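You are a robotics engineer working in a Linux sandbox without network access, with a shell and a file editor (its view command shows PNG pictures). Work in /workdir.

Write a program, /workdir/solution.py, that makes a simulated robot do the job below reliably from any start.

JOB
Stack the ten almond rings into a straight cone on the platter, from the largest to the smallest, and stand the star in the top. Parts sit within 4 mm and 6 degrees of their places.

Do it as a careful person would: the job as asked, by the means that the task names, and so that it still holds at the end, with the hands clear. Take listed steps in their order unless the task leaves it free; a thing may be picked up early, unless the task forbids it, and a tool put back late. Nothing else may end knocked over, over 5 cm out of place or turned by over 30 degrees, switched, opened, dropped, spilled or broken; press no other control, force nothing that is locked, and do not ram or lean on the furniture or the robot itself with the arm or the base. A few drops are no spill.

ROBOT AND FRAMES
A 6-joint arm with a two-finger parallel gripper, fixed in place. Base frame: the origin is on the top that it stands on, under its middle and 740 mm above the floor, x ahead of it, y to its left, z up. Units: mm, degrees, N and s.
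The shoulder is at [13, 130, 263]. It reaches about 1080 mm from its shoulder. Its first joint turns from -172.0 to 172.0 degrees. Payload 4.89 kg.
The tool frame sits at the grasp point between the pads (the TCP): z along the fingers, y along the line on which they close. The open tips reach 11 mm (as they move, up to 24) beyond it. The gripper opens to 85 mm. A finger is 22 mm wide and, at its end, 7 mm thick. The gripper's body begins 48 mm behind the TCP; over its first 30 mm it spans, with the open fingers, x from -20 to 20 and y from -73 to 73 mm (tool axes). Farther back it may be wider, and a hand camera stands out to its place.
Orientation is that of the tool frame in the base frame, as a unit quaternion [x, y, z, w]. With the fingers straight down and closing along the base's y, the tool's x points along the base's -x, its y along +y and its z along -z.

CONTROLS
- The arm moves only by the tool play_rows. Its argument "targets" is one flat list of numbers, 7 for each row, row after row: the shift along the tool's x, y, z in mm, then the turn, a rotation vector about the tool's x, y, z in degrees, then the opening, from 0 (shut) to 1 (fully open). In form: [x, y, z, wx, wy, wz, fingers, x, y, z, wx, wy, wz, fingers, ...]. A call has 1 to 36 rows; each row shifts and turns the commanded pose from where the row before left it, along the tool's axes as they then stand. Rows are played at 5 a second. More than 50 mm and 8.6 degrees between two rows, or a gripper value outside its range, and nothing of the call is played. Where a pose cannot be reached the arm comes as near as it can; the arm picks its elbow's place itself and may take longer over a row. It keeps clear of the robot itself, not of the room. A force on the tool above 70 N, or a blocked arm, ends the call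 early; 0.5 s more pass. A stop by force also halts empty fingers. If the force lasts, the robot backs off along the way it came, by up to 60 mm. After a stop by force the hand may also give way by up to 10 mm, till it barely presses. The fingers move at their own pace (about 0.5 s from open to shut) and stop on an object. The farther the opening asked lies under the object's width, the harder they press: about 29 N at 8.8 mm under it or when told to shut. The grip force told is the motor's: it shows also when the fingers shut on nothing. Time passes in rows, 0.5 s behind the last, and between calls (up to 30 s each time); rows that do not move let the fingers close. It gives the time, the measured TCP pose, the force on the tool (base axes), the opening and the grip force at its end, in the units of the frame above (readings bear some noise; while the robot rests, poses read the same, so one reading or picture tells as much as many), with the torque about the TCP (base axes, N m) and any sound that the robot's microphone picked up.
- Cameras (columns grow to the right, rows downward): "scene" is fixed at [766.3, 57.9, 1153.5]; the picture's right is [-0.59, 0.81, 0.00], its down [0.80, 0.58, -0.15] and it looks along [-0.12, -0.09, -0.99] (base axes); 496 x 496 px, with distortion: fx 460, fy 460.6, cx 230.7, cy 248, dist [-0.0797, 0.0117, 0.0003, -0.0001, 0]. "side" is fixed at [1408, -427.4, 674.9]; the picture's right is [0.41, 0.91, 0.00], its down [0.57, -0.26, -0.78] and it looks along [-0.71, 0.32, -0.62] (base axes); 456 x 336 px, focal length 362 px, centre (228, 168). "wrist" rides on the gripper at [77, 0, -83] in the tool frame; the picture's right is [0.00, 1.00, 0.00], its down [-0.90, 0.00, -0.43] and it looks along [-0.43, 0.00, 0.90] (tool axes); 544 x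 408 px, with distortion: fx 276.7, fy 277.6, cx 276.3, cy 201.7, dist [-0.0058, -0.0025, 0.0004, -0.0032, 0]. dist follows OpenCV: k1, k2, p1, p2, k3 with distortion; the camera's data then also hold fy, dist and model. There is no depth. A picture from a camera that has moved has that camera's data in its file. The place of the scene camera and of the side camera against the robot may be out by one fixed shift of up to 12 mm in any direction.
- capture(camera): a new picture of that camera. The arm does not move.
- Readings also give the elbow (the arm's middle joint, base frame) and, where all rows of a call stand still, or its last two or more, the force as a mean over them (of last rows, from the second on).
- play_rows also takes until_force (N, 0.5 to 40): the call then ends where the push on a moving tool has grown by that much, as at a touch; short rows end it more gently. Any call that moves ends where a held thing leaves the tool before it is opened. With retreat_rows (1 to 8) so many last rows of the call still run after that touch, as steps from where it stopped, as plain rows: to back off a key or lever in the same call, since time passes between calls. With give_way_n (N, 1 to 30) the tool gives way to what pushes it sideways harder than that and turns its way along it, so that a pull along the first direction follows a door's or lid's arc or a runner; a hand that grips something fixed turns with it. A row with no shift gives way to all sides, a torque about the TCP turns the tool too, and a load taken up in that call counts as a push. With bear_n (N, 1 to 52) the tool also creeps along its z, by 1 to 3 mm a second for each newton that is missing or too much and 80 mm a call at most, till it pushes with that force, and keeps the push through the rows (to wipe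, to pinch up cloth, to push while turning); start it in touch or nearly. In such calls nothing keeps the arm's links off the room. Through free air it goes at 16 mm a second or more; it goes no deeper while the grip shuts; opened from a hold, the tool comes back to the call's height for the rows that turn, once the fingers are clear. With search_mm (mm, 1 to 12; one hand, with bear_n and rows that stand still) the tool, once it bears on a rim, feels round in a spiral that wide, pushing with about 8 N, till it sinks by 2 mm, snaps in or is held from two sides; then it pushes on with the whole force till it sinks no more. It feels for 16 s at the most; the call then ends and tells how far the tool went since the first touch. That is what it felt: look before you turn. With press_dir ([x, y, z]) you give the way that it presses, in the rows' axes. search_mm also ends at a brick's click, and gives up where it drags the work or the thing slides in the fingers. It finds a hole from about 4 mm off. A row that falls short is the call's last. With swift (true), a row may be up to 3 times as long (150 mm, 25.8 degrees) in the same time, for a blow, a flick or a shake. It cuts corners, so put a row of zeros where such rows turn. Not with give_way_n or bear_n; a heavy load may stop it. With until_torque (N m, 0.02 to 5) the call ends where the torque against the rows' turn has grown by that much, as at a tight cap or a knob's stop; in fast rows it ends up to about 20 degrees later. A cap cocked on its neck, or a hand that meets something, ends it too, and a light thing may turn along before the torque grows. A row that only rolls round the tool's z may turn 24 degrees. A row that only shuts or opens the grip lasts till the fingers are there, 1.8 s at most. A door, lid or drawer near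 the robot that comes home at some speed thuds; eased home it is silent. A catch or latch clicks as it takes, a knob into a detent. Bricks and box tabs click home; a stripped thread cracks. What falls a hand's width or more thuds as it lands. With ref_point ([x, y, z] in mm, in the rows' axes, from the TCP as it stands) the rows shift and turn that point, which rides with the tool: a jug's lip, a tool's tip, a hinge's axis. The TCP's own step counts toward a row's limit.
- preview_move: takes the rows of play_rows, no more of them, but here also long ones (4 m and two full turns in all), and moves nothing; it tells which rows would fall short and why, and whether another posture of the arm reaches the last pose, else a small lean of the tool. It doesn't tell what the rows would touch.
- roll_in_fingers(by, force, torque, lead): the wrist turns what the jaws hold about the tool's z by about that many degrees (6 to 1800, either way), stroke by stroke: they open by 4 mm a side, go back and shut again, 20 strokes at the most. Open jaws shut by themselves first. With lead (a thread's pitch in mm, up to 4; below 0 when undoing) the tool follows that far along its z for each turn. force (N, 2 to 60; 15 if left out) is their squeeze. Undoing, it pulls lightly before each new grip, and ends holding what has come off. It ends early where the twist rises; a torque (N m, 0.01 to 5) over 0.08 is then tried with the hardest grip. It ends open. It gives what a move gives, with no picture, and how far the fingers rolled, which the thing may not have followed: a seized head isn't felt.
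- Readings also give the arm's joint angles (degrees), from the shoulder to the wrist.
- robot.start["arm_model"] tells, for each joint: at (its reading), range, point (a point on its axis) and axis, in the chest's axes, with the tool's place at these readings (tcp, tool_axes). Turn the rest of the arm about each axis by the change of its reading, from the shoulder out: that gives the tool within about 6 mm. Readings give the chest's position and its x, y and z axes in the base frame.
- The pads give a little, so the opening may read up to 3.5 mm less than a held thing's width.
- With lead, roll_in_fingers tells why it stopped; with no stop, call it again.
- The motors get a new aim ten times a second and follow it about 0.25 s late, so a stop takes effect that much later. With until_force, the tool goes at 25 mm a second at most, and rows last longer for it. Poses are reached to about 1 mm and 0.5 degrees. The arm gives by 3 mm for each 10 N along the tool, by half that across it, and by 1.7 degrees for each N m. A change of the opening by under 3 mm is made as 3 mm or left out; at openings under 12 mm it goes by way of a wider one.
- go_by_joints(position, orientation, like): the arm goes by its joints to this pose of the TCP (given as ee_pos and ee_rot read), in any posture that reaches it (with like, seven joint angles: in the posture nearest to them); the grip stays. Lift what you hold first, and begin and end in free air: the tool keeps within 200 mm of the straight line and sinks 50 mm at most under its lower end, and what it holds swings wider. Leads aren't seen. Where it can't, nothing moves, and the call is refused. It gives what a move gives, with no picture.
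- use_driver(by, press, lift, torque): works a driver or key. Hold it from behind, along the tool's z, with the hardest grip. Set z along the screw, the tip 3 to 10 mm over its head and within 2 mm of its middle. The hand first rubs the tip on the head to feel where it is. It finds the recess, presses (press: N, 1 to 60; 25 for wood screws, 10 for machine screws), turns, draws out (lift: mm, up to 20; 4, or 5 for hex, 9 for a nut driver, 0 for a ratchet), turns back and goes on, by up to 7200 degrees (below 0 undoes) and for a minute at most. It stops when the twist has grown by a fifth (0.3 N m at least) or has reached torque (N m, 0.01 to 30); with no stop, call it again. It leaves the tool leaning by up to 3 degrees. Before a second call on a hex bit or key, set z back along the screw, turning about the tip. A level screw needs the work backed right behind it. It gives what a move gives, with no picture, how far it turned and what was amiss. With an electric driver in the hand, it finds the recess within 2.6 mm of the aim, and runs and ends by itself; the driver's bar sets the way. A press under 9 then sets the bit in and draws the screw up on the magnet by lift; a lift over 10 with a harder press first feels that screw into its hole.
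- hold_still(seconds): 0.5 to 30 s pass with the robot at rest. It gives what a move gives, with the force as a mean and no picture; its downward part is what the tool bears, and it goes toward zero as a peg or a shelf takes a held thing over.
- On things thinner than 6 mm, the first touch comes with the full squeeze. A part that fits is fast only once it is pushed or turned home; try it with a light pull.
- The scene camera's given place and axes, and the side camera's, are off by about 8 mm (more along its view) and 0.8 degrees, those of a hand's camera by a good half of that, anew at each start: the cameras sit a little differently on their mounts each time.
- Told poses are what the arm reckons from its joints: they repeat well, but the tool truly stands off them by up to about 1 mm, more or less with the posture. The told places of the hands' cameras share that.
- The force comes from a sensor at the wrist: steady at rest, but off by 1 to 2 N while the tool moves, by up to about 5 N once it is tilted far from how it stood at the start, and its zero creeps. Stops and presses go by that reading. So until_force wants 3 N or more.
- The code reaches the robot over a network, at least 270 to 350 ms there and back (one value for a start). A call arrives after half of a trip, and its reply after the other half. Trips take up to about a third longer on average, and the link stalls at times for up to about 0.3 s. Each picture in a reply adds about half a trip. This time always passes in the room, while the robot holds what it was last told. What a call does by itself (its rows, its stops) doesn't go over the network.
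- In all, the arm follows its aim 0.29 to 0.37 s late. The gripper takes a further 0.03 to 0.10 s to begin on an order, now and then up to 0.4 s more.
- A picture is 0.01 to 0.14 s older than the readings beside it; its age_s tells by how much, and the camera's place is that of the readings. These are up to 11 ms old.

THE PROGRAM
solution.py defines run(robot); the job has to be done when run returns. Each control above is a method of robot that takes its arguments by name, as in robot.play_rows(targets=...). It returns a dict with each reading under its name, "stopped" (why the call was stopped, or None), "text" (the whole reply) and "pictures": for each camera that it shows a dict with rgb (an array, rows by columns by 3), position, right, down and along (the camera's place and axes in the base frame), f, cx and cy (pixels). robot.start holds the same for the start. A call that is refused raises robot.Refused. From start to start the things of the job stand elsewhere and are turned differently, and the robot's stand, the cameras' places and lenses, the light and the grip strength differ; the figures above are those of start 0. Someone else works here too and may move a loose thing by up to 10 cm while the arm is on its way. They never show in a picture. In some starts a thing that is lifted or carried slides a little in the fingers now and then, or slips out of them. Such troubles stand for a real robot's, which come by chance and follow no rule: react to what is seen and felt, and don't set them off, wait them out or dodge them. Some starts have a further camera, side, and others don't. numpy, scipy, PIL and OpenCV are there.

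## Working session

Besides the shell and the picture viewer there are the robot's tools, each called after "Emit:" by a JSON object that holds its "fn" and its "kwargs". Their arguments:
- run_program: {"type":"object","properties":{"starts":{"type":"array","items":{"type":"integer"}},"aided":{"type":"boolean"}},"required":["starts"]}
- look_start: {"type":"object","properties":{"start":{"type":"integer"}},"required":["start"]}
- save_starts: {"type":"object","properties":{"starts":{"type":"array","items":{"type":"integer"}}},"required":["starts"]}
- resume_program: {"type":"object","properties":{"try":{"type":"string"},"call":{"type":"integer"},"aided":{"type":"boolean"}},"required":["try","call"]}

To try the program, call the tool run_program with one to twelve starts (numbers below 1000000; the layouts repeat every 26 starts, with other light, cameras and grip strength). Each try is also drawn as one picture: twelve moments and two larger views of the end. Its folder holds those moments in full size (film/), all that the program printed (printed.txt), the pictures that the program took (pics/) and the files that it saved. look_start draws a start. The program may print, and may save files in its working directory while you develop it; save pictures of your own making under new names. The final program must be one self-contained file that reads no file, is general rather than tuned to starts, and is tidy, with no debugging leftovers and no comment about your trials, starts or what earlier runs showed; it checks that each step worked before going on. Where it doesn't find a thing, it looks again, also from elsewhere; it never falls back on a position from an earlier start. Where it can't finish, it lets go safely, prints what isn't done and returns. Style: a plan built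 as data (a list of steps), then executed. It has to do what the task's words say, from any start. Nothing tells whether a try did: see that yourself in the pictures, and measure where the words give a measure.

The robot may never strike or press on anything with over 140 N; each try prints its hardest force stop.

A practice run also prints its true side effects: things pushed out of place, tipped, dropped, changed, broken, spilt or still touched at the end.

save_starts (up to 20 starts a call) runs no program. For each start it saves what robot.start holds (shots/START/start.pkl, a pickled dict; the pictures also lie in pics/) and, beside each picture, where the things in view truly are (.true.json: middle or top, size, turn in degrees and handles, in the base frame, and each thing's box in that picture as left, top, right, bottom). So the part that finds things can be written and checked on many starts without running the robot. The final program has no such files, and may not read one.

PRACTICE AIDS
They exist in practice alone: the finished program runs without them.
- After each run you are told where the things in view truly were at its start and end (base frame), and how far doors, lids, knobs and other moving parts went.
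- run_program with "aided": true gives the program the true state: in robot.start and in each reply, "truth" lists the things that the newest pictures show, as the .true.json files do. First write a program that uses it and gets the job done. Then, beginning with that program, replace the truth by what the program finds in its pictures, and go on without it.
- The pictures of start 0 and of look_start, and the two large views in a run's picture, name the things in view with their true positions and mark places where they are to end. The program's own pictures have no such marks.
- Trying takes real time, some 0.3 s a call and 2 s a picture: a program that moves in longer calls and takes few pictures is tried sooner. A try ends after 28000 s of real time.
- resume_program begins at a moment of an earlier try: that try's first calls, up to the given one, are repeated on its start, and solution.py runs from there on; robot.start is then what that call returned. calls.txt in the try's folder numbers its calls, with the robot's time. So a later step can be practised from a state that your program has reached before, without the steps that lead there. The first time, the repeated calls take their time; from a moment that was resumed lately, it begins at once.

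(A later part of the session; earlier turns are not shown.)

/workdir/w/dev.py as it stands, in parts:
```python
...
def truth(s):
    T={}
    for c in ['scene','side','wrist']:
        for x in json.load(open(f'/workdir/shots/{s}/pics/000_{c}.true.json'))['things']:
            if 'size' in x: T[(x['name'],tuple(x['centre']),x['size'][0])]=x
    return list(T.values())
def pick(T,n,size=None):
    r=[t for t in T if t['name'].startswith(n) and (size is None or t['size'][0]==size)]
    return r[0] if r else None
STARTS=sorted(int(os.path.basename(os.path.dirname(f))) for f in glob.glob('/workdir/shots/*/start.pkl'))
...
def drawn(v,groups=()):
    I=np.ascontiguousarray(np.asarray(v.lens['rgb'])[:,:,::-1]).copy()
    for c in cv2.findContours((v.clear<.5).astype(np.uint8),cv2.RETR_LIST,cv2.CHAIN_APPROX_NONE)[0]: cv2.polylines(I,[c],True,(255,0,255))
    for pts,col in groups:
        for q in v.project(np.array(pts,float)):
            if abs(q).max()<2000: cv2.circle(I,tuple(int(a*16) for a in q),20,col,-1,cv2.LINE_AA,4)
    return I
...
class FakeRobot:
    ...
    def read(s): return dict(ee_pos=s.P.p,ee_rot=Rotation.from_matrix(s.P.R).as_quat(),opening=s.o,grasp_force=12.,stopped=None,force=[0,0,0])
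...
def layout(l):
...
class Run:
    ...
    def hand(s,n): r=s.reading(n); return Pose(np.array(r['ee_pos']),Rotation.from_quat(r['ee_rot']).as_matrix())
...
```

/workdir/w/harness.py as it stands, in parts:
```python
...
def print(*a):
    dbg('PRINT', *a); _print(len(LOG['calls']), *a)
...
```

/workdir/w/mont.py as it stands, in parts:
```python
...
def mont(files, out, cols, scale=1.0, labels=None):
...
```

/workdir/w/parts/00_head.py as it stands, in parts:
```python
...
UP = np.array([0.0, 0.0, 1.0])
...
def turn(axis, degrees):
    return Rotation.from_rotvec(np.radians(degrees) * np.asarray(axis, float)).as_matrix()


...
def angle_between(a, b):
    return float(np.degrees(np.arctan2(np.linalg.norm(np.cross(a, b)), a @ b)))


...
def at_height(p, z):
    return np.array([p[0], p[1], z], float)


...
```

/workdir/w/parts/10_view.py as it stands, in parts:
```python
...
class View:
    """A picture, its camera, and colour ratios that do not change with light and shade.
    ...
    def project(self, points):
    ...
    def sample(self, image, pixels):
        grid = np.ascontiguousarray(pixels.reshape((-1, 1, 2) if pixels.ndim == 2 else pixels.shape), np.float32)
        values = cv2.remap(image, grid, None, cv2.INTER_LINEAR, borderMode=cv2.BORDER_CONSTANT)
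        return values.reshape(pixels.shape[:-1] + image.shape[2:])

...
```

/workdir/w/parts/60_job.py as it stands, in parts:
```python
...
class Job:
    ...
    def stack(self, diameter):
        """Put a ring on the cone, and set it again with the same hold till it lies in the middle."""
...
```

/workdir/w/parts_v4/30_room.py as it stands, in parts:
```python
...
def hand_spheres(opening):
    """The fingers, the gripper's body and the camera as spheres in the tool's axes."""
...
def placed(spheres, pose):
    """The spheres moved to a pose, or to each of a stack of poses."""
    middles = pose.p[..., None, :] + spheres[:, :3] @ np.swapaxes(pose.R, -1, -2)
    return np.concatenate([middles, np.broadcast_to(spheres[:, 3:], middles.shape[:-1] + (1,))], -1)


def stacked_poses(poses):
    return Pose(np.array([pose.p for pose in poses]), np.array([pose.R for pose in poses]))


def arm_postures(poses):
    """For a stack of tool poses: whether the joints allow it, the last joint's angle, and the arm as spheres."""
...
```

Emit:
{"fn": "run_program", "kwargs": {"starts": [90,109,220], "aided": true}}

```text
start 90: the program ran to its end; ended at 176 s after 82 calls; force stops 0; side effects: none; picture: runs/020_start90/film.png
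truly, at the start (base frame, mm): red rimmed platter middle [599.0, -3.0, 7.0], turned 45.0 degrees; almond ring middle [336.0, -230.0, 10.0], turned 45.0 degrees; almond ring middle [845.0, 266.0, 10.0], turned 78.0 degrees; almond ring middle [834.0, 45.0, 10.0], turned 115.0 degrees; almond ring middle [440.0, -112.0, 10.0], turned 156.0 degrees; almond ring middle [723.0, 167.0, 10.0], turned -171.0 degrees; almond ring middle [548.0, -193.0, 10.0], turned -47.0 degrees; almond ring middle [925.0, 146.0, 10.0], turned -97.0 degrees; almond ring middle [412.0, -431.0, 10.0], turned 53.0 degrees; almond ring middle [336.0, -230.0, 10.0], turned -19.0 degrees; almond ring middle [845.0, 266.0, 10.0], turned 14.0 degrees; star topper middle [1105.0, 190.0, 19.0], turned 155.0 degrees; leaflet middle [500.0, 267.0, 133.0], turned 41.0 degrees; sweet bun middle [95.0, 459.0, 286.0]; chocolate cookie middle [90.0, 435.0, 119.0], turned 39.0 degrees; cherry cookie middle [149.0, 503.0, 119.0], turned 57.0 degrees
truly, at the end (base frame, mm): red rimmed platter middle [599.0, -3.0, 7.0], turned 45.0 degrees; almond ring middle [336.0, -230.0, 10.0], turned 45.0 degrees; almond ring middle [845.0, 266.0, 10.0], turned 78.0 degrees; almond ring middle [834.0, 45.0, 10.0], turned 115.0 degrees; almond ring middle [440.0, -112.0, 10.0], turned 156.0 degrees; almond ring middle [723.0, 167.0, 10.0], turned -171.0 degrees; almond ring middle [548.0, -193.0, 10.0], turned -47.0 degrees; almond ring middle [925.0, 146.0, 10.0], turned -97.0 degrees; almond ring middle [412.0, -431.0, 10.0], turned 53.0 degrees; almond ring middle [336.0, -230.0, 10.0], turned -19.0 degrees; almond ring middle [845.0, 266.0, 10.0], turned 14.0 degrees; star topper middle [1105.0, 190.0, 19.0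], turned 155.0 degrees; lined cookie sheet middle [438.0, -233.0, 7.0], turned 45.0 degrees
28 find the loose parts: stopped in row 16: the arm was blocked; the commanded pose is now the measured one
38 stack the 142 mm ring: the arm fell short
44 stack the 142 mm ring: the arm fell short
50 stack the 142 mm ring: the arm fell short
56 stack the 142 mm ring: the arm fell short
62 stack the 142 mm ring: the arm fell short
68 stack the 142 mm ring: the arm fell short
74 stack the 142 mm ring: the arm fell short
80 stack the 142 mm ring: the arm fell short
82 Not done: stack the 142 mm ring; stack the 132 mm ring; stack the 122 mm ring; stack the 112 mm ring; check that the cone is straight; stack the 102 mm ring; stack the 92 mm ring; stack the 82 mm ring; check that the cone is straight; stack the 72 mm ring; stack the 62 mm ring; stack the 52 mm ring; check that the cone is straight; stand the star in the top; check that the cone is straight; take the hand clear

start 109: the program ran to its end; ended at 606 s after 326 calls; force stops 0; side effects: none; picture: runs/020_start109/film.png
truly, at the start (base frame, mm): red rimmed platter middle [506.0, -103.0, 7.0], turned 135.0 degrees; almond ring middle [725.0, -371.0, 10.0], turned 135.0 degrees; almond ring middle [227.0, 104.0, 10.0], turned 175.0 degrees; almond ring middle [447.0, 120.0, 10.0], turned -148.0 degrees; almond ring middle [607.0, -267.0, 10.0], turned -114.0 degrees; almond ring middle [340.0, -6.0, 10.0], turned -74.0 degrees; almond ring middle [769.0, -87.0, 10.0], turned -61.0 degrees; almond ring middle [336.0, 198.0, 10.0], turned 0.0 degrees; almond ring middle [909.0, -242.0, 10.0], turned -155.0 degrees; almond ring middle [725.0, -371.0, 10.0], turned 71.0 degrees; almond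 ring middle [227.0, 104.0, 10.0], turned 111.0 degrees; star topper middle [422.0, 278.0, 33.0], turned 115.0 degrees; lined cookie sheet middle [331.0, 111.0, 7.0], turned 138.0 degrees
truly, at the end (base frame, mm): red rimmed platter middle [506.0, -103.0, 7.0], turned 135.0 degrees; almond ring middle [507.0, -102.0, 14.0], turned 151.0 degrees; almond ring middle [506.0, -104.0, 27.0], turned -141.0 degrees; almond ring middle [507.0, -103.0, 40.0], turned -178.0 degrees; almond ring middle [506.0, -102.0, 53.0], turned -114.0 degrees; almond ring middle [506.0, -103.0, 66.0], turned -134.0 degrees; almond ring middle [507.0, -102.0, 79.0], turned -32.0 degrees; almond ring middle [506.0, -102.0, 92.0], turned -60.0 degrees; almond ring middle [506.0, -102.0, 105.0], turned -171.0 degrees; almond ring middle [506.0, -102.0, 118.0], turned 39.0 degrees; almond ring middle [506.0, -102.0, 131.0], turned 111.0 degrees; star topper middle [506.0, -101.0, 159.0], turned 60.0 degrees; leaflet middle [318.0, -292.0, 133.0], turned 134.0 degrees; lined cookie sheet middle [331.0, 111.0, 7.0], turned 138.0 degrees
326 The cone is stacked and the star stands in its top.

start 220: the program ran to its end; ended at 182 s after 86 calls; force stops 0; side effects: none; picture: runs/020_start220/film.png
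truly, at the start (base frame, mm): red rimmed platter middle [599.0, -3.0, 7.0], turned 45.0 degrees; almond ring middle [336.0, -230.0, 10.0], turned 45.0 degrees; almond ring middle [845.0, 266.0, 10.0], turned 78.0 degrees; almond ring middle [834.0, 45.0, 10.0], turned 115.0 degrees; almond ring middle [440.0, -112.0, 10.0], turned 156.0 degrees; almond ring middle [723.0, 167.0, 10.0], turned -171.0 degrees; almond ring middle [548.0, -193.0, 10.0], turned -47.0 degrees; almond ring middle [925.0, 146.0, 10.0], turned -97.0 degrees; almond ring middle [412.0, -431.0, 10.0], turned 53.0 degrees; almond ring middle [336.0, -230.0, 10.0], turned -19.0 degrees; almond ring middle [845.0, 266.0, 10.0], turned 14.0 degrees; star topper middle [1105.0, 190.0, 19.0], turned 155.0 degrees; leaflet middle [500.0, 267.0, 133.0], turned 41.0 degrees; lined cookie sheet middle [839.0, 162.0, 7.0], turned 41.0 degrees
truly, at the end (base frame, mm): red rimmed platter middle [599.0, -3.0, 7.0], turned 45.0 degrees; almond ring middle [336.0, -230.0, 10.0], turned 45.0 degrees; almond ring middle [845.0, 266.0, 10.0], turned 78.0 degrees; almond ring middle [834.0, 45.0, 10.0], turned 115.0 degrees; almond ring middle [440.0, -112.0, 10.0], turned 156.0 degrees; almond ring middle [723.0, 167.0, 10.0], turned -171.0 degrees; almond ring middle [548.0, -193.0, 10.0], turned -47.0 degrees; almond ring middle [925.0, 146.0, 10.0], turned -97.0 degrees; almond ring middle [412.0, -431.0, 10.0], turned 53.0 degrees; almond ring middle [336.0, -230.0, 10.0], turned -19.0 degrees; almond ring middle [845.0, 266.0, 10.0], turned 14.0 degrees; star topper middle [1105.0, 190.0, 19.0], turned 155.0 degrees; lined cookie sheet middle [438.0, -233.0, 7.0], turned 45.0 degrees
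28 find the loose parts: stopped in row 15: the arm was blocked; the commanded pose is now the measured one
32 find the loose parts: stopped in row 15: the arm was blocked; the commanded pose is now the measured one
42 stack the 142 mm ring: the arm fell short
48 stack the 142 mm ring: the arm fell short
54 stack the 142 mm ring: the arm fell short
60 stack the 142 mm ring: the arm fell short
66 stack the 142 mm ring: the arm fell short
72 stack the 142 mm ring: the arm fell short
78 stack the 142 mm ring: the arm fell short
84 stack the 142 mm ring: the arm fell short
86 Not done: stack the 142 mm ring; stack the 132 mm ring; stack the 122 mm ring; stack the 112 mm ring; check that the cone is straight; stack the 102 mm ring; stack the 92 mm ring; stack the 82 mm ring; check that the cone is straight; stack the 72 mm ring; stack the 62 mm ring; stack the 52 mm ring; check that the cone is straight; stand the star in the top; check that the cone is straight; take the hand clear
```

```bash
cd /workdir/w && cat > t46.py <<'E'
exec(open('dev.py').read())
r=Run('90')
for n in range(22,42):
    c=r.calls[n-1]
    if c[0]=='play_rows':
        h=r.hand(n); al,roll,up,lo=arm_postures(stacked_poses([h]))
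        print(n,len(c[1]['targets'])//7,h.p,'tilt %.0f'%angle_between(h.R[:,2],-UP),c[2]['joint angles'] if 'joint angles' in c[2] else [k for k in c[2]],c[2]['force'],al,roll,c[2]['stopped'])
print(r.calls[27][2]['text'][:900]); print(r.calls[37][2]['text'][:900])
for d in r.L['dbg'][:22]: print(d[0],d[1][:200])
E
python3 t46.py
```

```text
22 10 [573.7  66.5 193.1] tilt 19 [0.9, 13.8, 0.0, 118.9, 139.2, 108.3, 70.3] [0.3, -0.7, -0.9] [ True] [70.22] None
24 11 [575.3 -28.8 183. ] tilt 11 [-23.5, 11.2, 0.0, 121.2, 135.3, 79.3, 107.0] [-0.1, 0.8, -0.8] [ True] [107.1] None
26 22 [770.4 208.1 363.1] tilt 9 [5.4, 28.6, 0.0, 68.6, 105.6, 88.5, -10.6] [-0.4, -0.5, -1.0] [ True] [-10.65] None
28 17 [ 392.6 -153.7  376.3] tilt 3 [-46.4, -18.8, 0.0, 115.0, 93.3, 89.7, -14.1] [-0.5, -0.3, 0.1] [ True] [-14.19] stopped in row 16: the arm was blocked; the commanded pose is now the measured one
29 2 [ 392.8 -153.9  400. ] tilt 3 [-46.3, -18.9, 0.0, 111.5, 89.6, 89.8, -14.0] [-0.1, 0.0, -0.1] [ True] [-14.11] None
30 14 [769.1 208.3 367.1] tilt 9 [5.5, 28.2, 0.0, 68.7, 105.7, 88.7, -10.6] [-0.3, -0.4, -1.2] [ True] [-10.56] None
32 17 [ 308.5 -235.1  378.5] tilt 6 [-65.0, -20.3, 0.0, 115.0, 89.0, 91.9, -21.6] [0.1, -0.4, 0.2] [ True] [-21.69] None
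34 7 [ 345.5 -236.6  167.6] tilt 1 [-60.5, -3.7, 0.0, 138.3, 133.4, 90.6, -17.2] [-0.2, -0.4, -0.1] [ True] [-17.14] None
36 19 [ 307.5 -342.9  170.5] tilt 39 [-81.5, 18.0, 0.0, 111.4, 92.9, 75.5, -162.0] [-0.2, 0.7, -0.3] [ True] [-162.05] None
38 12 [ 236.3 -259.6  170. ] tilt 39 [-109.3, -11.9, 0.0, 146.5, 108.1, 60.7, -135.3] [0.0, 0.3, -2.5] [ True] [-135.39] None
39 2 [ 236.5 -259.9  195.7] tilt 39 [-109.2, -16.0, 0.0, 144.1, 101.8, 60.8, -135.3] [0.1, 0.6, -3.3] [ True] [-135.31] None
40 8 [ 347.  -225.7  167.7] tilt 1 [-59.2, -4.9, 0.0, 139.7, 134.5, 90.7, -78.1] [-0.6, -0.5, -0.4] [ True] [-78.07] None
t: 60.5
ee_pos: [392.6, -153.7, 376.3]
ee_rot: [0.278, 0.96, 0.015, -0.02]
force: [-0.5, -0.3, 0.1]
moment: [0.04, -0.06, 0.01]
opening: 85.1
grasp_force: 0.1
joint angles: [-46.4, -18.8, 0.0, 115.0, 93.3, 89.7, -14.1]
elbow: [-29.0, 104.0, 665.0]
joints allow a turn about the tool's z of: [190.0, -160.0]
the upper arm leant on something, up to 33 N
chest position: [-0.1, 0.0, 263.1]
chest axes: [[1.0, 0.0, 0.0003], [0.0, 1.0, 0.0004], [-0.0003, -0.0004, 1.0]]
stops so far: 1
stopped in row 16: the arm was blocked; the commanded pose is now the measured one
t: 86.8
ee_pos: [236.3, -259.6, 170.0]
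ee_rot: [-0.155, 0.931, 0.055, 0.327]
force: [0.0, 0.3, -2.5]
moment: [0.01, -0.23, -0.04]
opening: 85.1
grasp_force: 0.0
joint angles: [-109.3, -11.9, 0.0, 146.5, 108.1, 60.7, -135.3]
elbow: [95.8, 80.9, 679.1]
out of reach, approached as far as the arm can: row 10 (row 10: the arm would meet the robot's body; short by 13.0 mm and 7.0 degrees)
joints allow a turn about the tool's z of: [310.0, -40.0]
chest position: [-0.0, 0.1, 263.1]
chest axes: [[1.0, 0.0, 0.0], [0.0, 1.0, 0.0], [0.0, 0.0, 1.0]]
hardest press of base, trunk or arm so far: 36 N
stops so far: 1
13 cal [-2.6 -5.1 -1.1 -0.46 0.03 0.18] [598.2 -1.6 0.53] [0.12 0.13 0.11 0.13 0.12]
13 mount [-2.6 -5.1 -1.1 -0.46 0.03 0.18] t0.0 [598.2 -1.6 0.53] t0.0
25 cal [-4.1 -2.3 -6.5 -0.40 0.09 0.43] [598.9 -2.3 -0.01] [0.18 0.34 0.12 0.08 0.21 0.09]
25 mount [-4.1 -2.3 -6.5 -0.40 0.09 0.43] t0.0 [598.9 -2.3 -0.01] t0.0
28 PRINT find the loose parts: stopped in row 16: the arm was blocked; the commanded pose is now the measured one
33 map [102, 122, 132, 82, 'topper', 112, 92, 142, 62]
38 PRINT stack the 142 mm ring: the arm fell short
44 PRINT stack the 142 mm ring: the arm fell short
50 PRINT stack the 142 mm ring: the arm fell short
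56 PRINT stack the 142 mm ring: the arm fell short
62 PRINT stack the 142 mm ring: the arm fell short
68 PRINT stack the 142 mm ring: the arm fell short
74 PRINT stack the 142 mm ring: the arm fell short
80 PRINT stack the 142 mm ring: the arm fell short
82 PRINT Not done: stack the 142 mm ring; stack the 132 mm ring; stack the 122 mm ring; stack the 112 mm ring; check that the cone is straight; stack the 102 mm ring; stack the 92 mm ring; stack the 82 m
```

View /workdir/runs/020_start90/film.png

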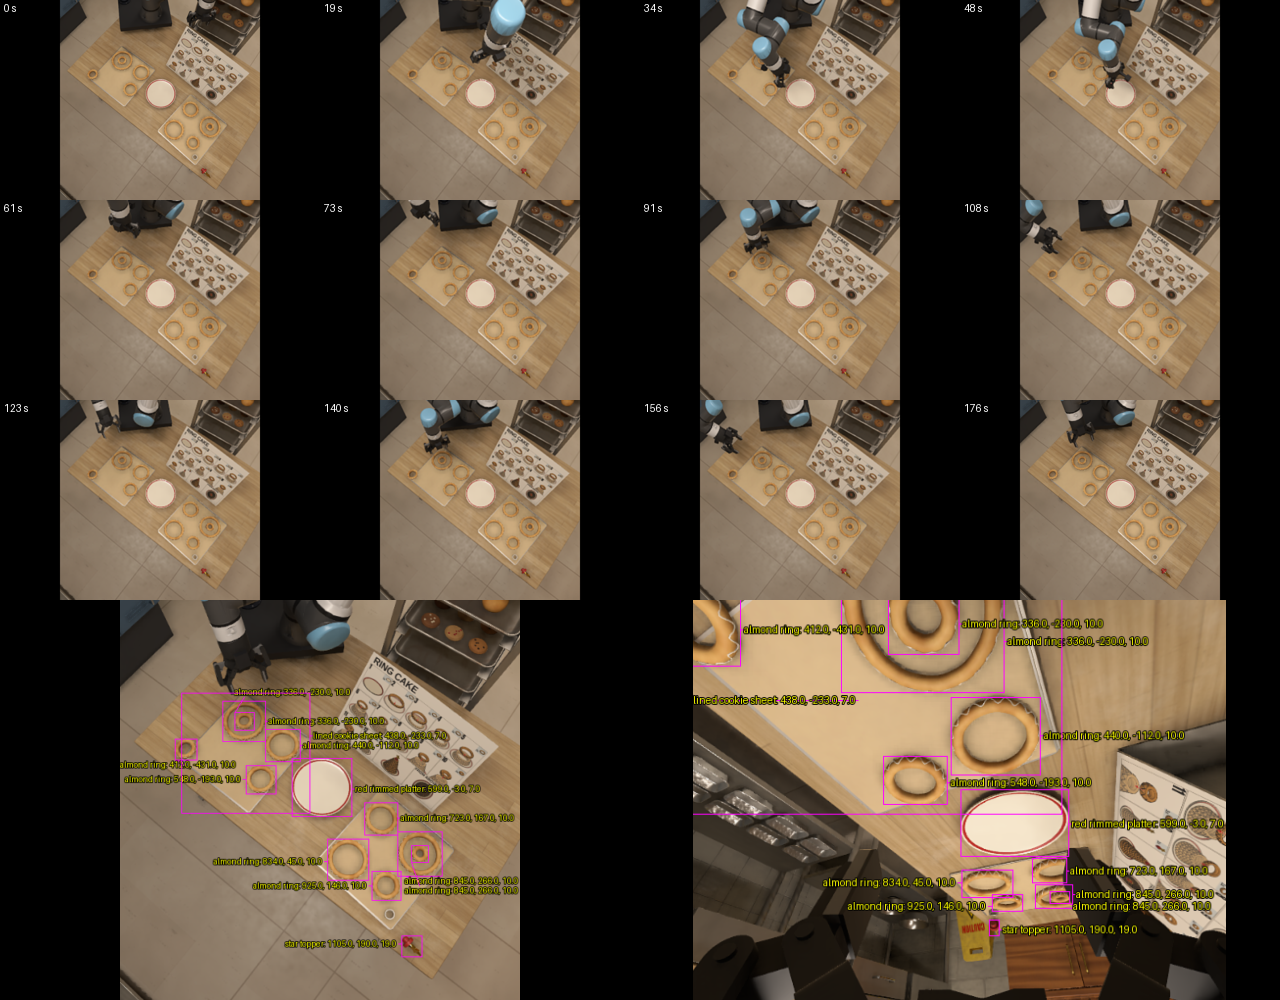

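```bash
cd /workdir/w && cat > t47.py <<'E'
exec(open('dev.py').read())
import re,collections
for d in sorted(glob.glob('/workdir/runs/*/log.pkl')):
    L=pickle.load(open(d,'rb'))
    if 'calls' not in L: continue
    for k,c in enumerate(L['calls']):
        t=c[2].get('text','')
        m=[l for l in t.split('\n') if 'leant' in l or 'would meet' in l or 'touch' in l and 'arm' in l]
        if m and ('90/' not in d and '220/' not in d or 'leant' in m[0]): print(d.split('/')[-2],k+1,m[0][:110],c[2].get('joint angles'))
ims=[cv2.imread(f'/workdir/shots/{s}/pics/000_scene.png') for s in range(26)]
mont(ims,'o.png',7,0.5,list(range(26)))
E
python3 t47.py
```

```text
015_start58 1 would fall short: row 2 (row 2: the arm would meet the robot's body; short by 114.0 mm and 0.0 degrees; no cle None
015_start58 2 would fall short: row 2 (row 2: the arm would meet the robot's body; short by 111.0 mm and 0.0 degrees; no cle None
015_start58 3 would fall short: row 2 (row 2: the arm would meet the robot's body; short by 109.0 mm and 0.0 degrees; no cle None
015_start58 4 would fall short: row 2 (row 2: the arm would meet the robot's body; short by 99.0 mm and 0.0 degrees; no clea None
015_start58 5 would fall short: row 2 (row 2: the arm would meet the robot's body; short by 96.0 mm and 0.0 degrees; no clea None
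015_start58 6 would fall short: row 2 (row 2: the arm would meet the robot's body; short by 96.0 mm and 0.0 degrees; no clea None
020_start220 28 the upper arm leant on something, up to 43 N [-44.8, -19.0, 0.0, 115.1, 93.3, 90.0, -12.9]
020_start220 29 the upper arm leant on something, up to 40 N [-44.8, -19.1, 0.0, 111.6, 89.6, 90.1, -12.9]
020_start220 30 the upper arm leant on something, up to 41 N [5.3, 28.2, 0.0, 68.7, 105.7, 88.3, -11.0]
020_start220 32 the upper arm leant on something, up to 35 N [-45.5, -19.2, 0.0, 115.2, 93.3, 89.9, -13.3]
020_start220 33 the upper arm leant on something, up to 46 N [-45.4, -19.4, 0.0, 111.7, 89.6, 90.0, -13.2]
020_start220 34 the upper arm leant on something, up to 45 N [5.4, 28.2, 0.0, 68.9, 106.1, 88.7, -10.6]
020_start220 86 the upper arm leant on something, up to 42 N [-63.3, -23.5, 0.0, 138.8, 117.3, 71.2, -82.7]
020_start90 28 the upper arm leant on something, up to 33 N [-46.4, -18.8, 0.0, 115.0, 93.3, 89.7, -14.1]
020_start90 29 the upper arm leant on something, up to 38 N [-46.3, -18.9, 0.0, 111.5, 89.6, 89.8, -14.0]
020_start90 30 the upper arm leant on something, up to 36 N [5.5, 28.2, 0.0, 68.7, 105.7, 88.7, -10.6]
020_start90 82 the upper arm leant on something, up to 51 N [-71.7, -25.6, 0.0, 141.5, 115.1, 67.8, -91.4]
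```

View /workdir/w/o.png

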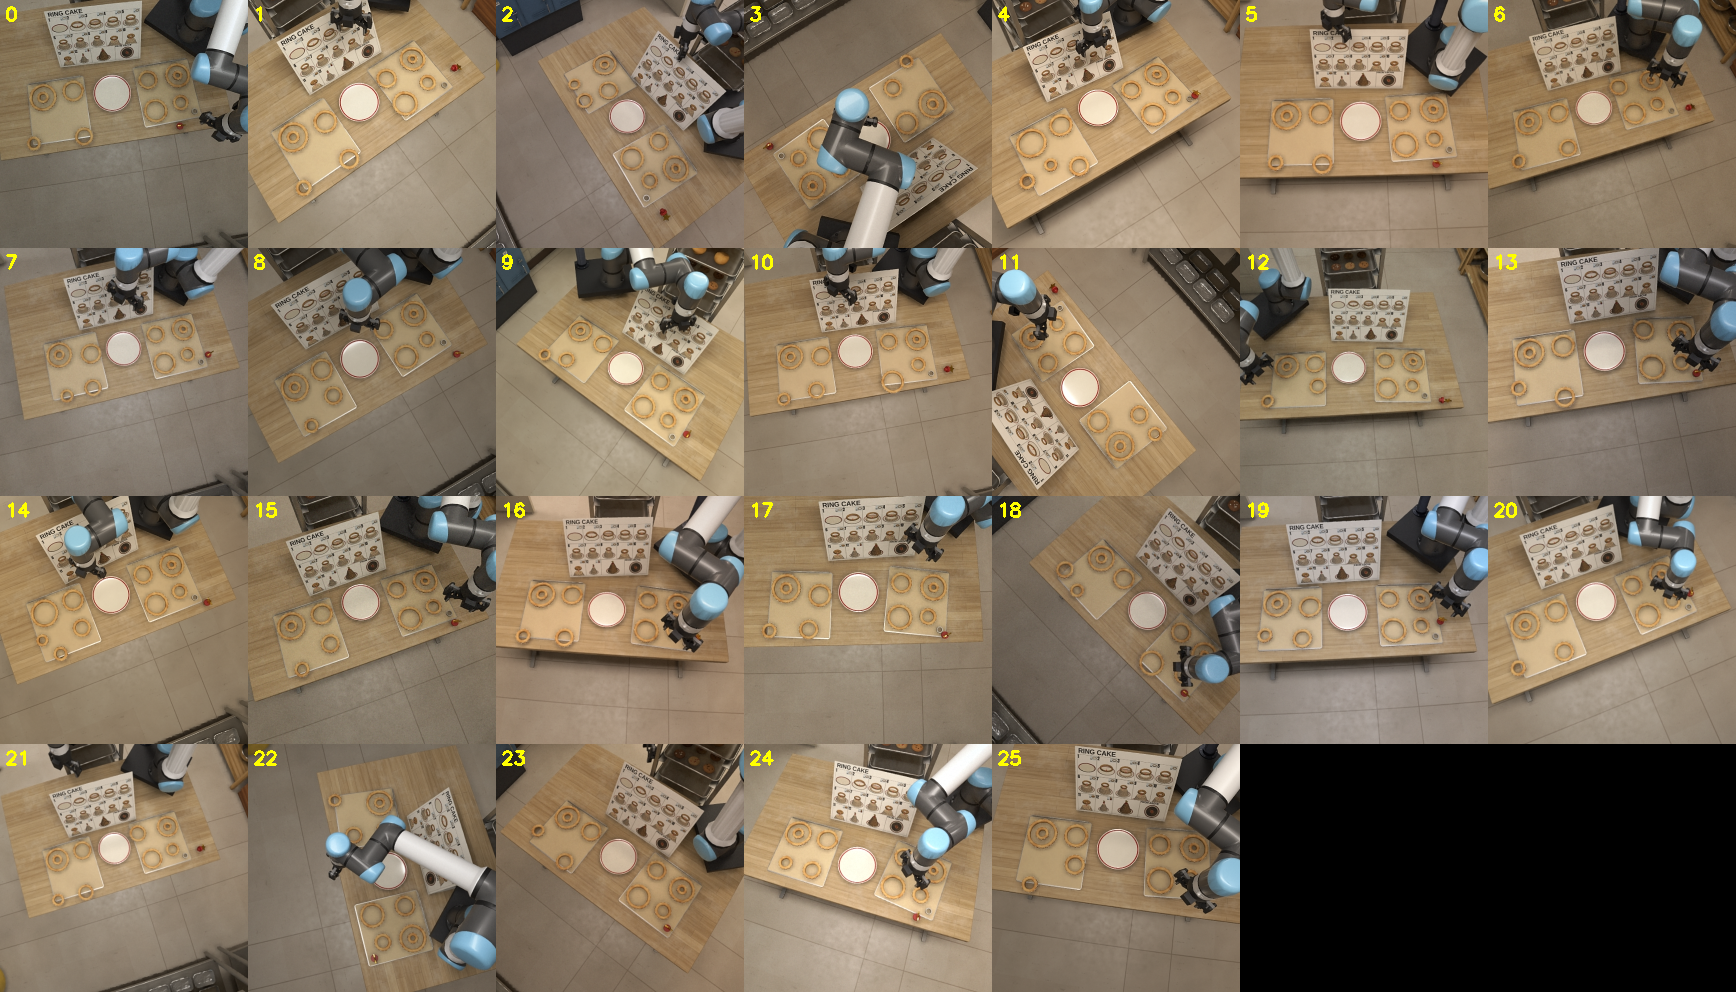

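```bash
cd /workdir/w && cat > t48.py <<'E'
exec(open('dev.py').read())
import collections
for l in range(26):
    T={}
    for s in STARTS:
        if s%26==l:
            for t in truth(s): T[(t['name'],t['size'][0])]=t
    T=list(T.values()); P=pick(T,'red'); R=turn(UP,P['yaw']); f=lambda p:(np.array(p)-P['centre'])@R
    out='%2d yaw %3.0f robot %s'%(l,P['yaw'],f([0,0,0])[:2].round())
    for t in T:
        if not t['name'].startswith(('alm','red','star')): out+=' | %s %s %.0f'%(t['name'][:9],f(t['centre']).round().astype(int)[:2 if t['name'][0]=='l' else 3],(t.get('yaw',0)-P['yaw']+180)%360-180)
    print(out[:230])
mont([f'/workdir/shots/{s}/pics/000_side.png' for s in (12,90,116,142,168,194,220,246,9,35) if os.path.exists(f'/workdir/shots/{s}/pics/000_side.png')],'o.png',3,1.2)
E
python3 t48.py
```

```text
 0 yaw 142 robot [504. 222.] | lined coo [272 -68] -5 | leaflet [  0 270] -9
 1 yaw 135 robot [480. 435.] | leaflet [ 38 257] -1 | lined coo [275 -40] 0
 2 yaw 135 robot [383. 386.] | leaflet [  4 271] 0 | chocolate [-47 680 112] -6 | cherry co [ 44 686 112] 12 | chip cook [134 692 112] 7 | lined coo [-271   -4] -1
 3 yaw  40 robot [-398.  344.] | leaflet [-246  -73] 96 | lined coo [  83 -272] 95
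 4 yaw   2 robot [-389.  388.] | leaflet [-237   26] 85 | lined coo [ 80 276] 93
 5 yaw 135 robot [431. 285.] | leaflet [ -1 267] -1 | lined coo [-274  -40] 0
 6 yaw 135 robot [380. 335.] | lined coo [276  -7] -1 | leaflet [  0 270] 0 | chocolate [-49 680 112] -6
 7 yaw 135 robot [380. 335.] | leaflet [  1 255] 0 | lined coo [-275  -28] 0
 8 yaw 135 robot [480. 334.] | leaflet [  0 269] 0 | lined coo [276 -15] 3
 9 yaw  45 robot [-420.  436.] | leaflet [ 66 260] -2 | lined coo [-275  -39] 0
10 yaw 136 robot [433. 374.] | leaflet [ 50 233] -2 | lined coo [271 -62] -4
11 yaw 135 robot [480. 285.] | lined coo [275 -37] -4
12 yaw  45 robot [-421.  426.] | lined coo [-276  -49] 0 | leaflet [121 261] -4 | cherry co [ 40 676 112] 12
13 yaw 135 robot [432. 344.] | lined coo [291 -34] -6
14 yaw 135 robot [380. 335.] | leaflet [  4 252] 5 | lined coo [276 -40] 0
15 yaw 137 robot [477. 280.] | lined coo [277 -83] -2
16 yaw 136 robot [489. 301.] | lined coo [286 -23] -5
17 yaw 135 robot [480. 435.] | leaflet [ 63 264] 3 | lined coo [281 -49] -7
18 yaw 138 robot [388. 313.] | lined coo [275 -54] -2
19 yaw  37 robot [-426.  427.] | lined coo [-23 293] 98
20 yaw 138 robot [392. 297.] | lined coo [276 -79] -2
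21 yaw 135 robot [430. 385.] | leaflet [-30 235] -1 | chocolate [-49 679 112] -6 | cherry co [ 40 685 112] 12 | lined coo [275 -40] 0
22 yaw 138 robot [380. 277.]
23 yaw 138 robot [437. 346.] | leaflet [ 20 253] -4 | chocolate [-27 665 112] -9 | cherry co [ 63 667 112] 9 | lined coo [-290  -41] -3
24 yaw 132 robot [455. 504.] | lined coo [286  32] -5
25 yaw 134 robot [414. 335.] | lined coo [277 -21] 5
```

View /workdir/w/o.png

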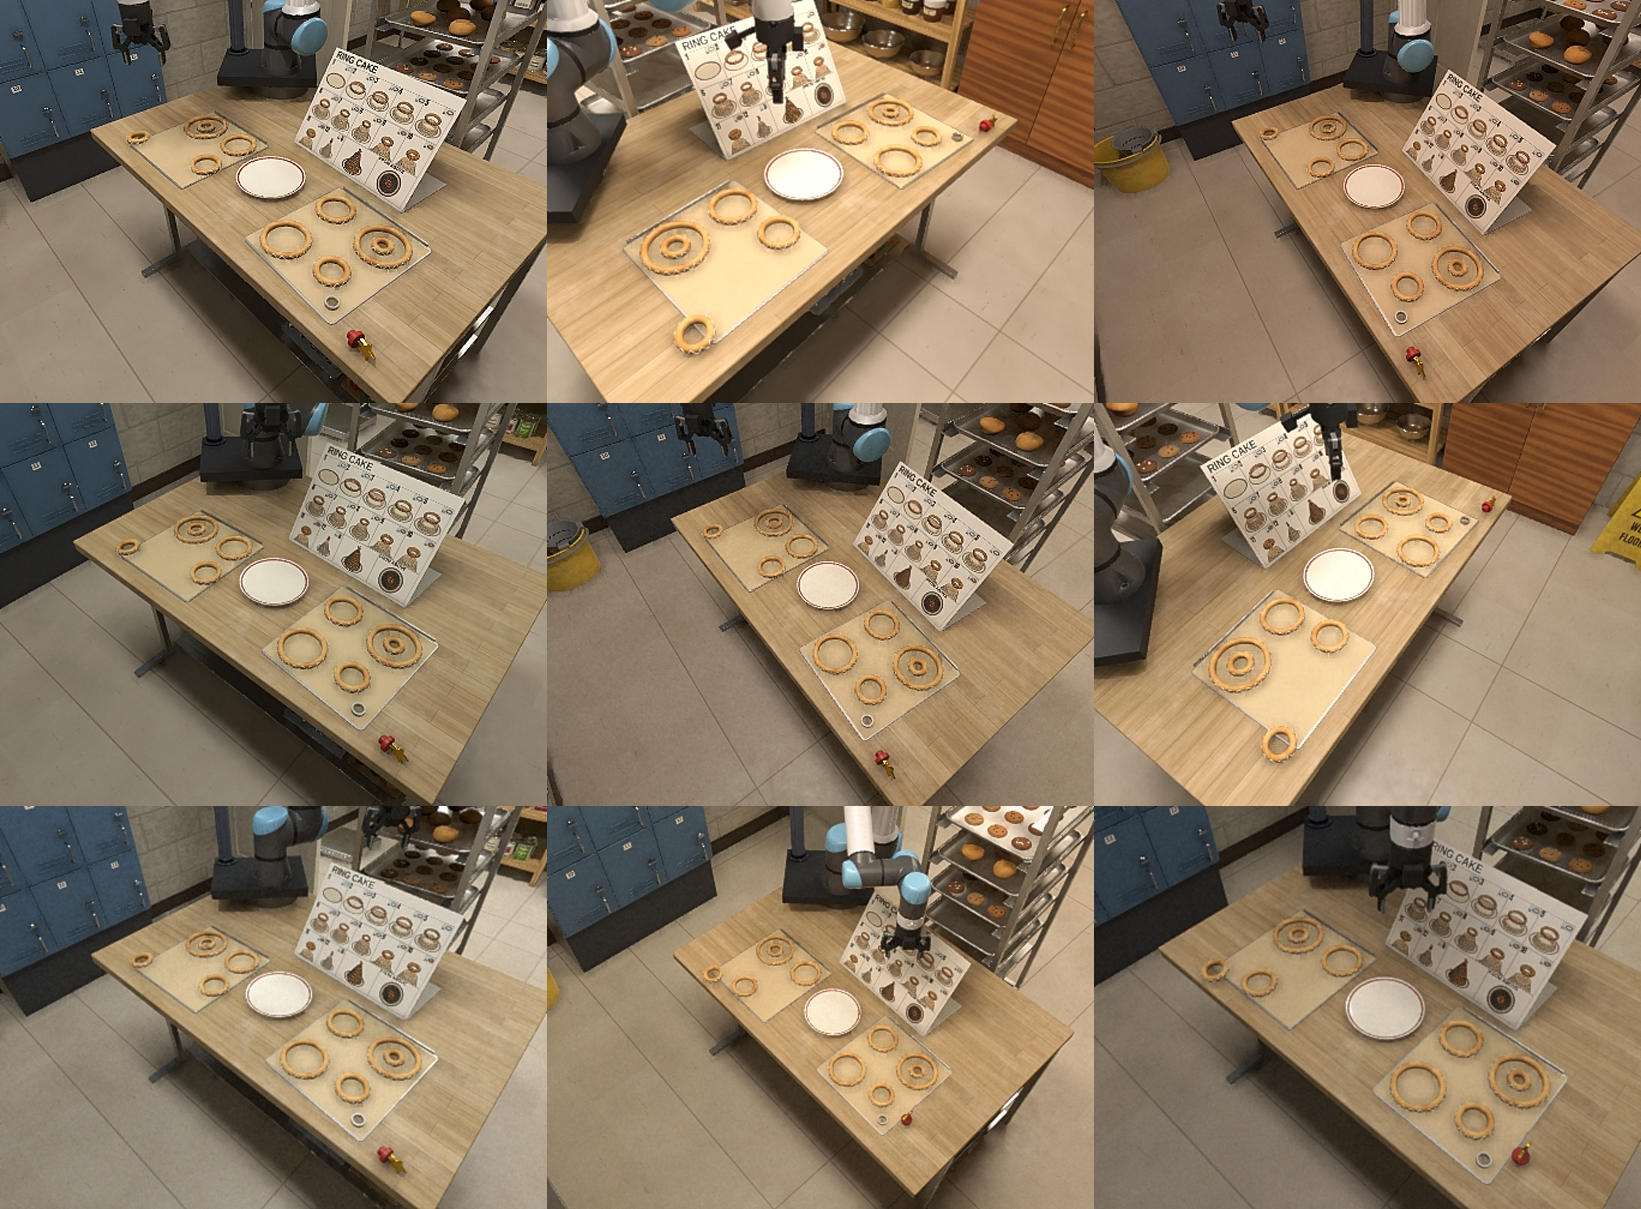

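```bash
cd /workdir/w && cat > t49.py <<'E'
exec(open('dev.py').read())
def V(f):
    p=json.load(open(f[:-4]+'.json')); p['rgb']=cv2.imread(f)[:,:,::-1]; return View(p)
ims=[]
for s,cam in ((220,'side'),(194,'side'),(142,'side'),(9,'side'),(90,'scene'),(2,'side')):
    f=f'/workdir/shots/{s}/pics/000_{cam}.png' if s!=90 else '/workdir/runs/018_start90/pics/000_scene.png'
    if not os.path.exists(f): continue
    v=V(f); P=pick(layout(s%26),'red'); R=turn(UP,P['yaw']); o=at_height(P['centre'],0)
    g=[]
    for (u,w),col in (((-200,560),(0,255,0)),((290,560),(255,0,0))):
        g.append((o+np.array([[u,w,z] for z in range(-300,900,40)])@R.T,col))
    g.append((o+np.array([[u,500,0] for u in range(-600,600,40)])@R.T,(0,0,255)))
    ims.append(drawn(v,g)[:336])
mont(ims,'o.png',3,1.25)
E
python3 t49.py
```

```text
(no output)
```

View /workdir/w/o.png

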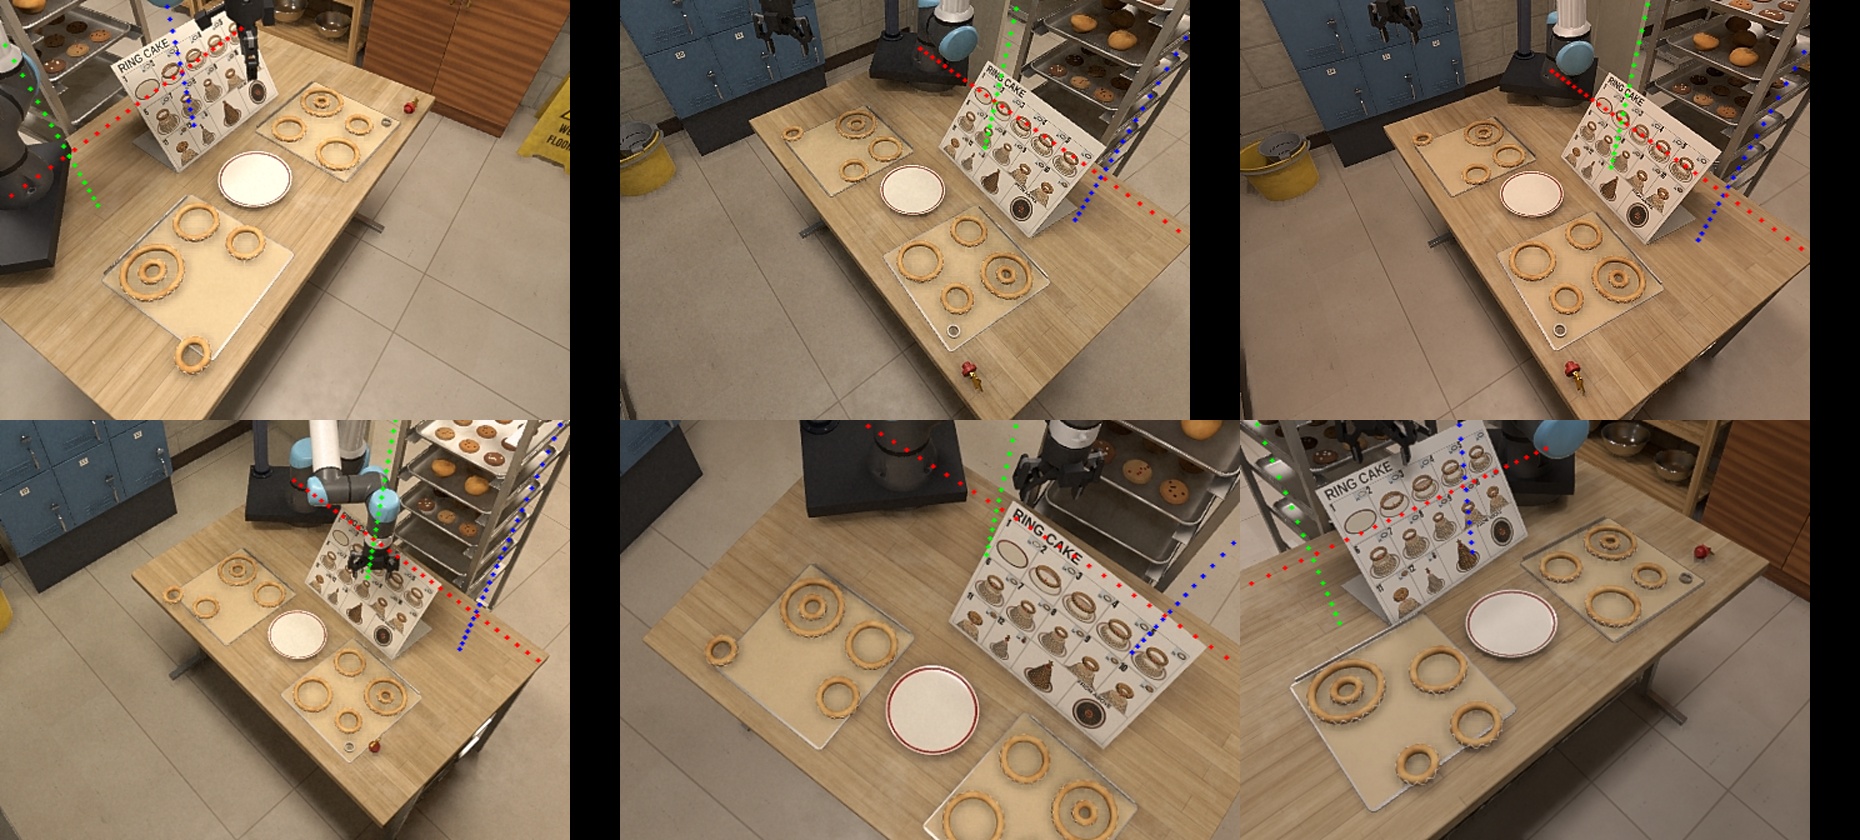

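```bash
cd /workdir/w && cat > t50.py <<'E'
exec(open('dev.py').read())
def V(f):
    p=json.load(open(f[:-4]+'.json')); p['rgb']=cv2.imread(f)[:,:,::-1]; return View(p)
ims=[]
for l in range(26):
    P=pick(layout(l),'red'); yaw=45 if l in(9,12) else 135; R=turn(UP,yaw); print(l,((-np.array(P['centre']))@R)[:2].round(),end='; ')
def top(v,o,R,img):
    u,w=np.meshgrid(np.arange(-800,800,2.5),np.arange(700,-400,-2.5)); pts=o+np.stack([u,w,0*u],-1)@R.T
    I=v.sample(img,v.project(pts)).astype(np.uint8).copy()
    for k in range(-800,800,100): I[::8,int((k+800)/2.5)]=255
    for k in range(-300,700,100): I[int((700-k)/2.5),::8]=255
    return I
for s in (12,2,24,21,5,9):
    v=V(f'/workdir/shots/{s}/pics/000_scene.png'); P=pick(layout(s),'red'); R=turn(UP,45 if s in(9,12) else 135); o=at_height(P['centre'],0)
    ims.append(top(v,o,R,np.repeat(np.clip(v.yellow*400,0,255)[...,None],3,2)))
mont(ims,'o.png',3,0.9)
r=Run('90'); h=r.hand(38); al,roll,up,lo=arm_postures(stacked_poses([h]))
d=np.linalg.norm(lo[0,:,None,:3]-up[0,None,:,:3],axis=-1)-lo[0,:,None,3]-up[0,None,:,3]; print('\n',d.min(1).round(),d.argmin(1))
hs=placed(hand_spheres(85),h); d=np.linalg.norm(hs[:,None,:3]-up[0,None,:,:3],axis=-1)-hs[:,None,3]-up[0,None,:,3]; print(d.min(1)[:9].round())
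L=pickle.load(open('/workdir/runs/015_start58/log.pkl','rb')); print(L['calls'][0][2])
E
python3 t50.py
```

```text
0 [473. 282.]; 1 [480. 435.]; 2 [383. 386.]; 3 [378. 366.]; 4 [549.  20.]; 5 [431. 285.]; 6 [380. 335.]; 7 [380. 335.]; 8 [480. 334.]; 9 [-420.  436.]; 10 [426. 381.]; 11 [480. 285.]; 12 [-421.  426.]; 13 [432. 344.]; 14 [380. 335.]; 15 [467. 296.]; 16 [484. 310.]; 17 [480. 435.]; 18 [371. 333.]; 19 [482. 362.]; 20 [376. 317.]; 21 [430. 385.]; 22 [365. 297.]; 23 [418. 368.]; 24 [481. 479.]; 25 [419. 327.]; 
 [-110.  -76.  -41.   -7.   28.   46.   47.   49.   53.   58.   64.   71.   79.   88.   97.  107.  118.  124.  120.  120.  123.  119.  121.  125.  120.  108.  136.  159.
  184.] [21 21 21 21 21 21 20 19 18 17 16 15 13 12 11 10  9 25 25 25 25 25 25 23  5  5 24 24 24]
[193. 174. 157. 143. 132. 125. 172. 164. 157.]
{'stopped': None, 'text': "would fall short: row 2 (row 2: the arm would meet the robot's body; short by 114.0 mm and 0.0 degrees; no clear posture reaches the last pose from here)", 'would fall short': "row 2 (row 2: the arm would meet the robot's body; short by 114.0 mm and 0.0 degrees; no clear posture reaches the last pose from here)", 'truth': [{'name': 'red rimmed platter', 'centre': [506.0, -32.0, 7.0], 'size': [190.0, 190.0, 15.0], 'yaw': 135.0, 'tilt': 0, 'foot_top_z': [0.0, 15.0]}, {'name': 'almond ring', 'centre': [506.0, -31.0, 14.0], 'size': [142.0, 142.0, 13.0], 'yaw': 148.0, 'tilt': 0, 'foot_top_z': [8.0, 21.0]}, {'name': 'almond ring', 'centre': [212.0, 168.0, 10.0], 'size': [132.0, 132.0, 13.0], 'yaw': 171.0, 'tilt': 0, 'foot_top_z': [4.0, 17.0]}, {'name': 'almond ring', 'centre': [433.0, 169.0, 10.0], 'size': [122.0, 122.0, 13.0], 'yaw': -152.0, 'tilt': 0, 'foot_top_z': [4.0, 17.0]}, {'name': 'almond ring', 'centre': [617.0, -183.0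, 10.0], 'size': [112.0, 112.0, 13.0], 'yaw': -116.0, 'tilt': 0, 'foot_top_z': [4.0, 17.0]}, {'name': 'almond ring', 'centre': [333.0, 27.0, 10.0], 'size': [102.0, 102.0, 13.0], 'yaw': 131.0, 'tilt': 0, 'foot_top_z': [4.0, 17.0]}, {'name': 'almond ring', 'centre': [753.0, -42.0, 10.0], 'size': [92.0, 92.0, 13.0], 'yaw': -70.0, 'tilt': 0, 'foot_top_z': [4.0, 17.0]}, {'name': 'almond ring', 'centre': [327.0, 255.0, 10.0], 'size': [82.0, 82.0, 13.0], 'yaw': -4.0, 'tilt': 0, 'foot_top_z': [4.0, 17.0]}, {'name': 'almond ring', 'centre': [925.0, -221.0, 10.0], 'size': [72.0, 72.0, 13.0], 'yaw': 157.0, 'tilt': 6, 'foot_top_z': [-1.0, 22.0]}, {'name': 'almond ring', 'centre': [732.0, -290.0, 10.0], 'size': [62.0, 62.0, 13.0], 'yaw': 69.0, 'tilt': 0, 'foot_top_z': [4.0, 17.0]}, {'name': 'almond ring', 'centre': [212.0, 168.0, 10.0], 'size': [52.0, 52.0, 13.0], 'yaw': 107.0, 'tilt': 0, 'foot_top_z': [4.0, 17.0]}, {'name': 'star topper', 'centre': [259.0, 421.0, 13.0], 'size': [42.0, 34.0, 66.0], 'yaw': -125.0, 'tilt': 107, 'foot_top_z': [-17.0, 42.0]}, {'name': 'lined cookie sheet', 'centre': [316.0, 168.0, 7.0], 'size': [300.0, 320.0, 14.0], 'yaw': 134.0, 'tilt': 0, 'foot_top_z': [0.0, 14.0]}]}
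```

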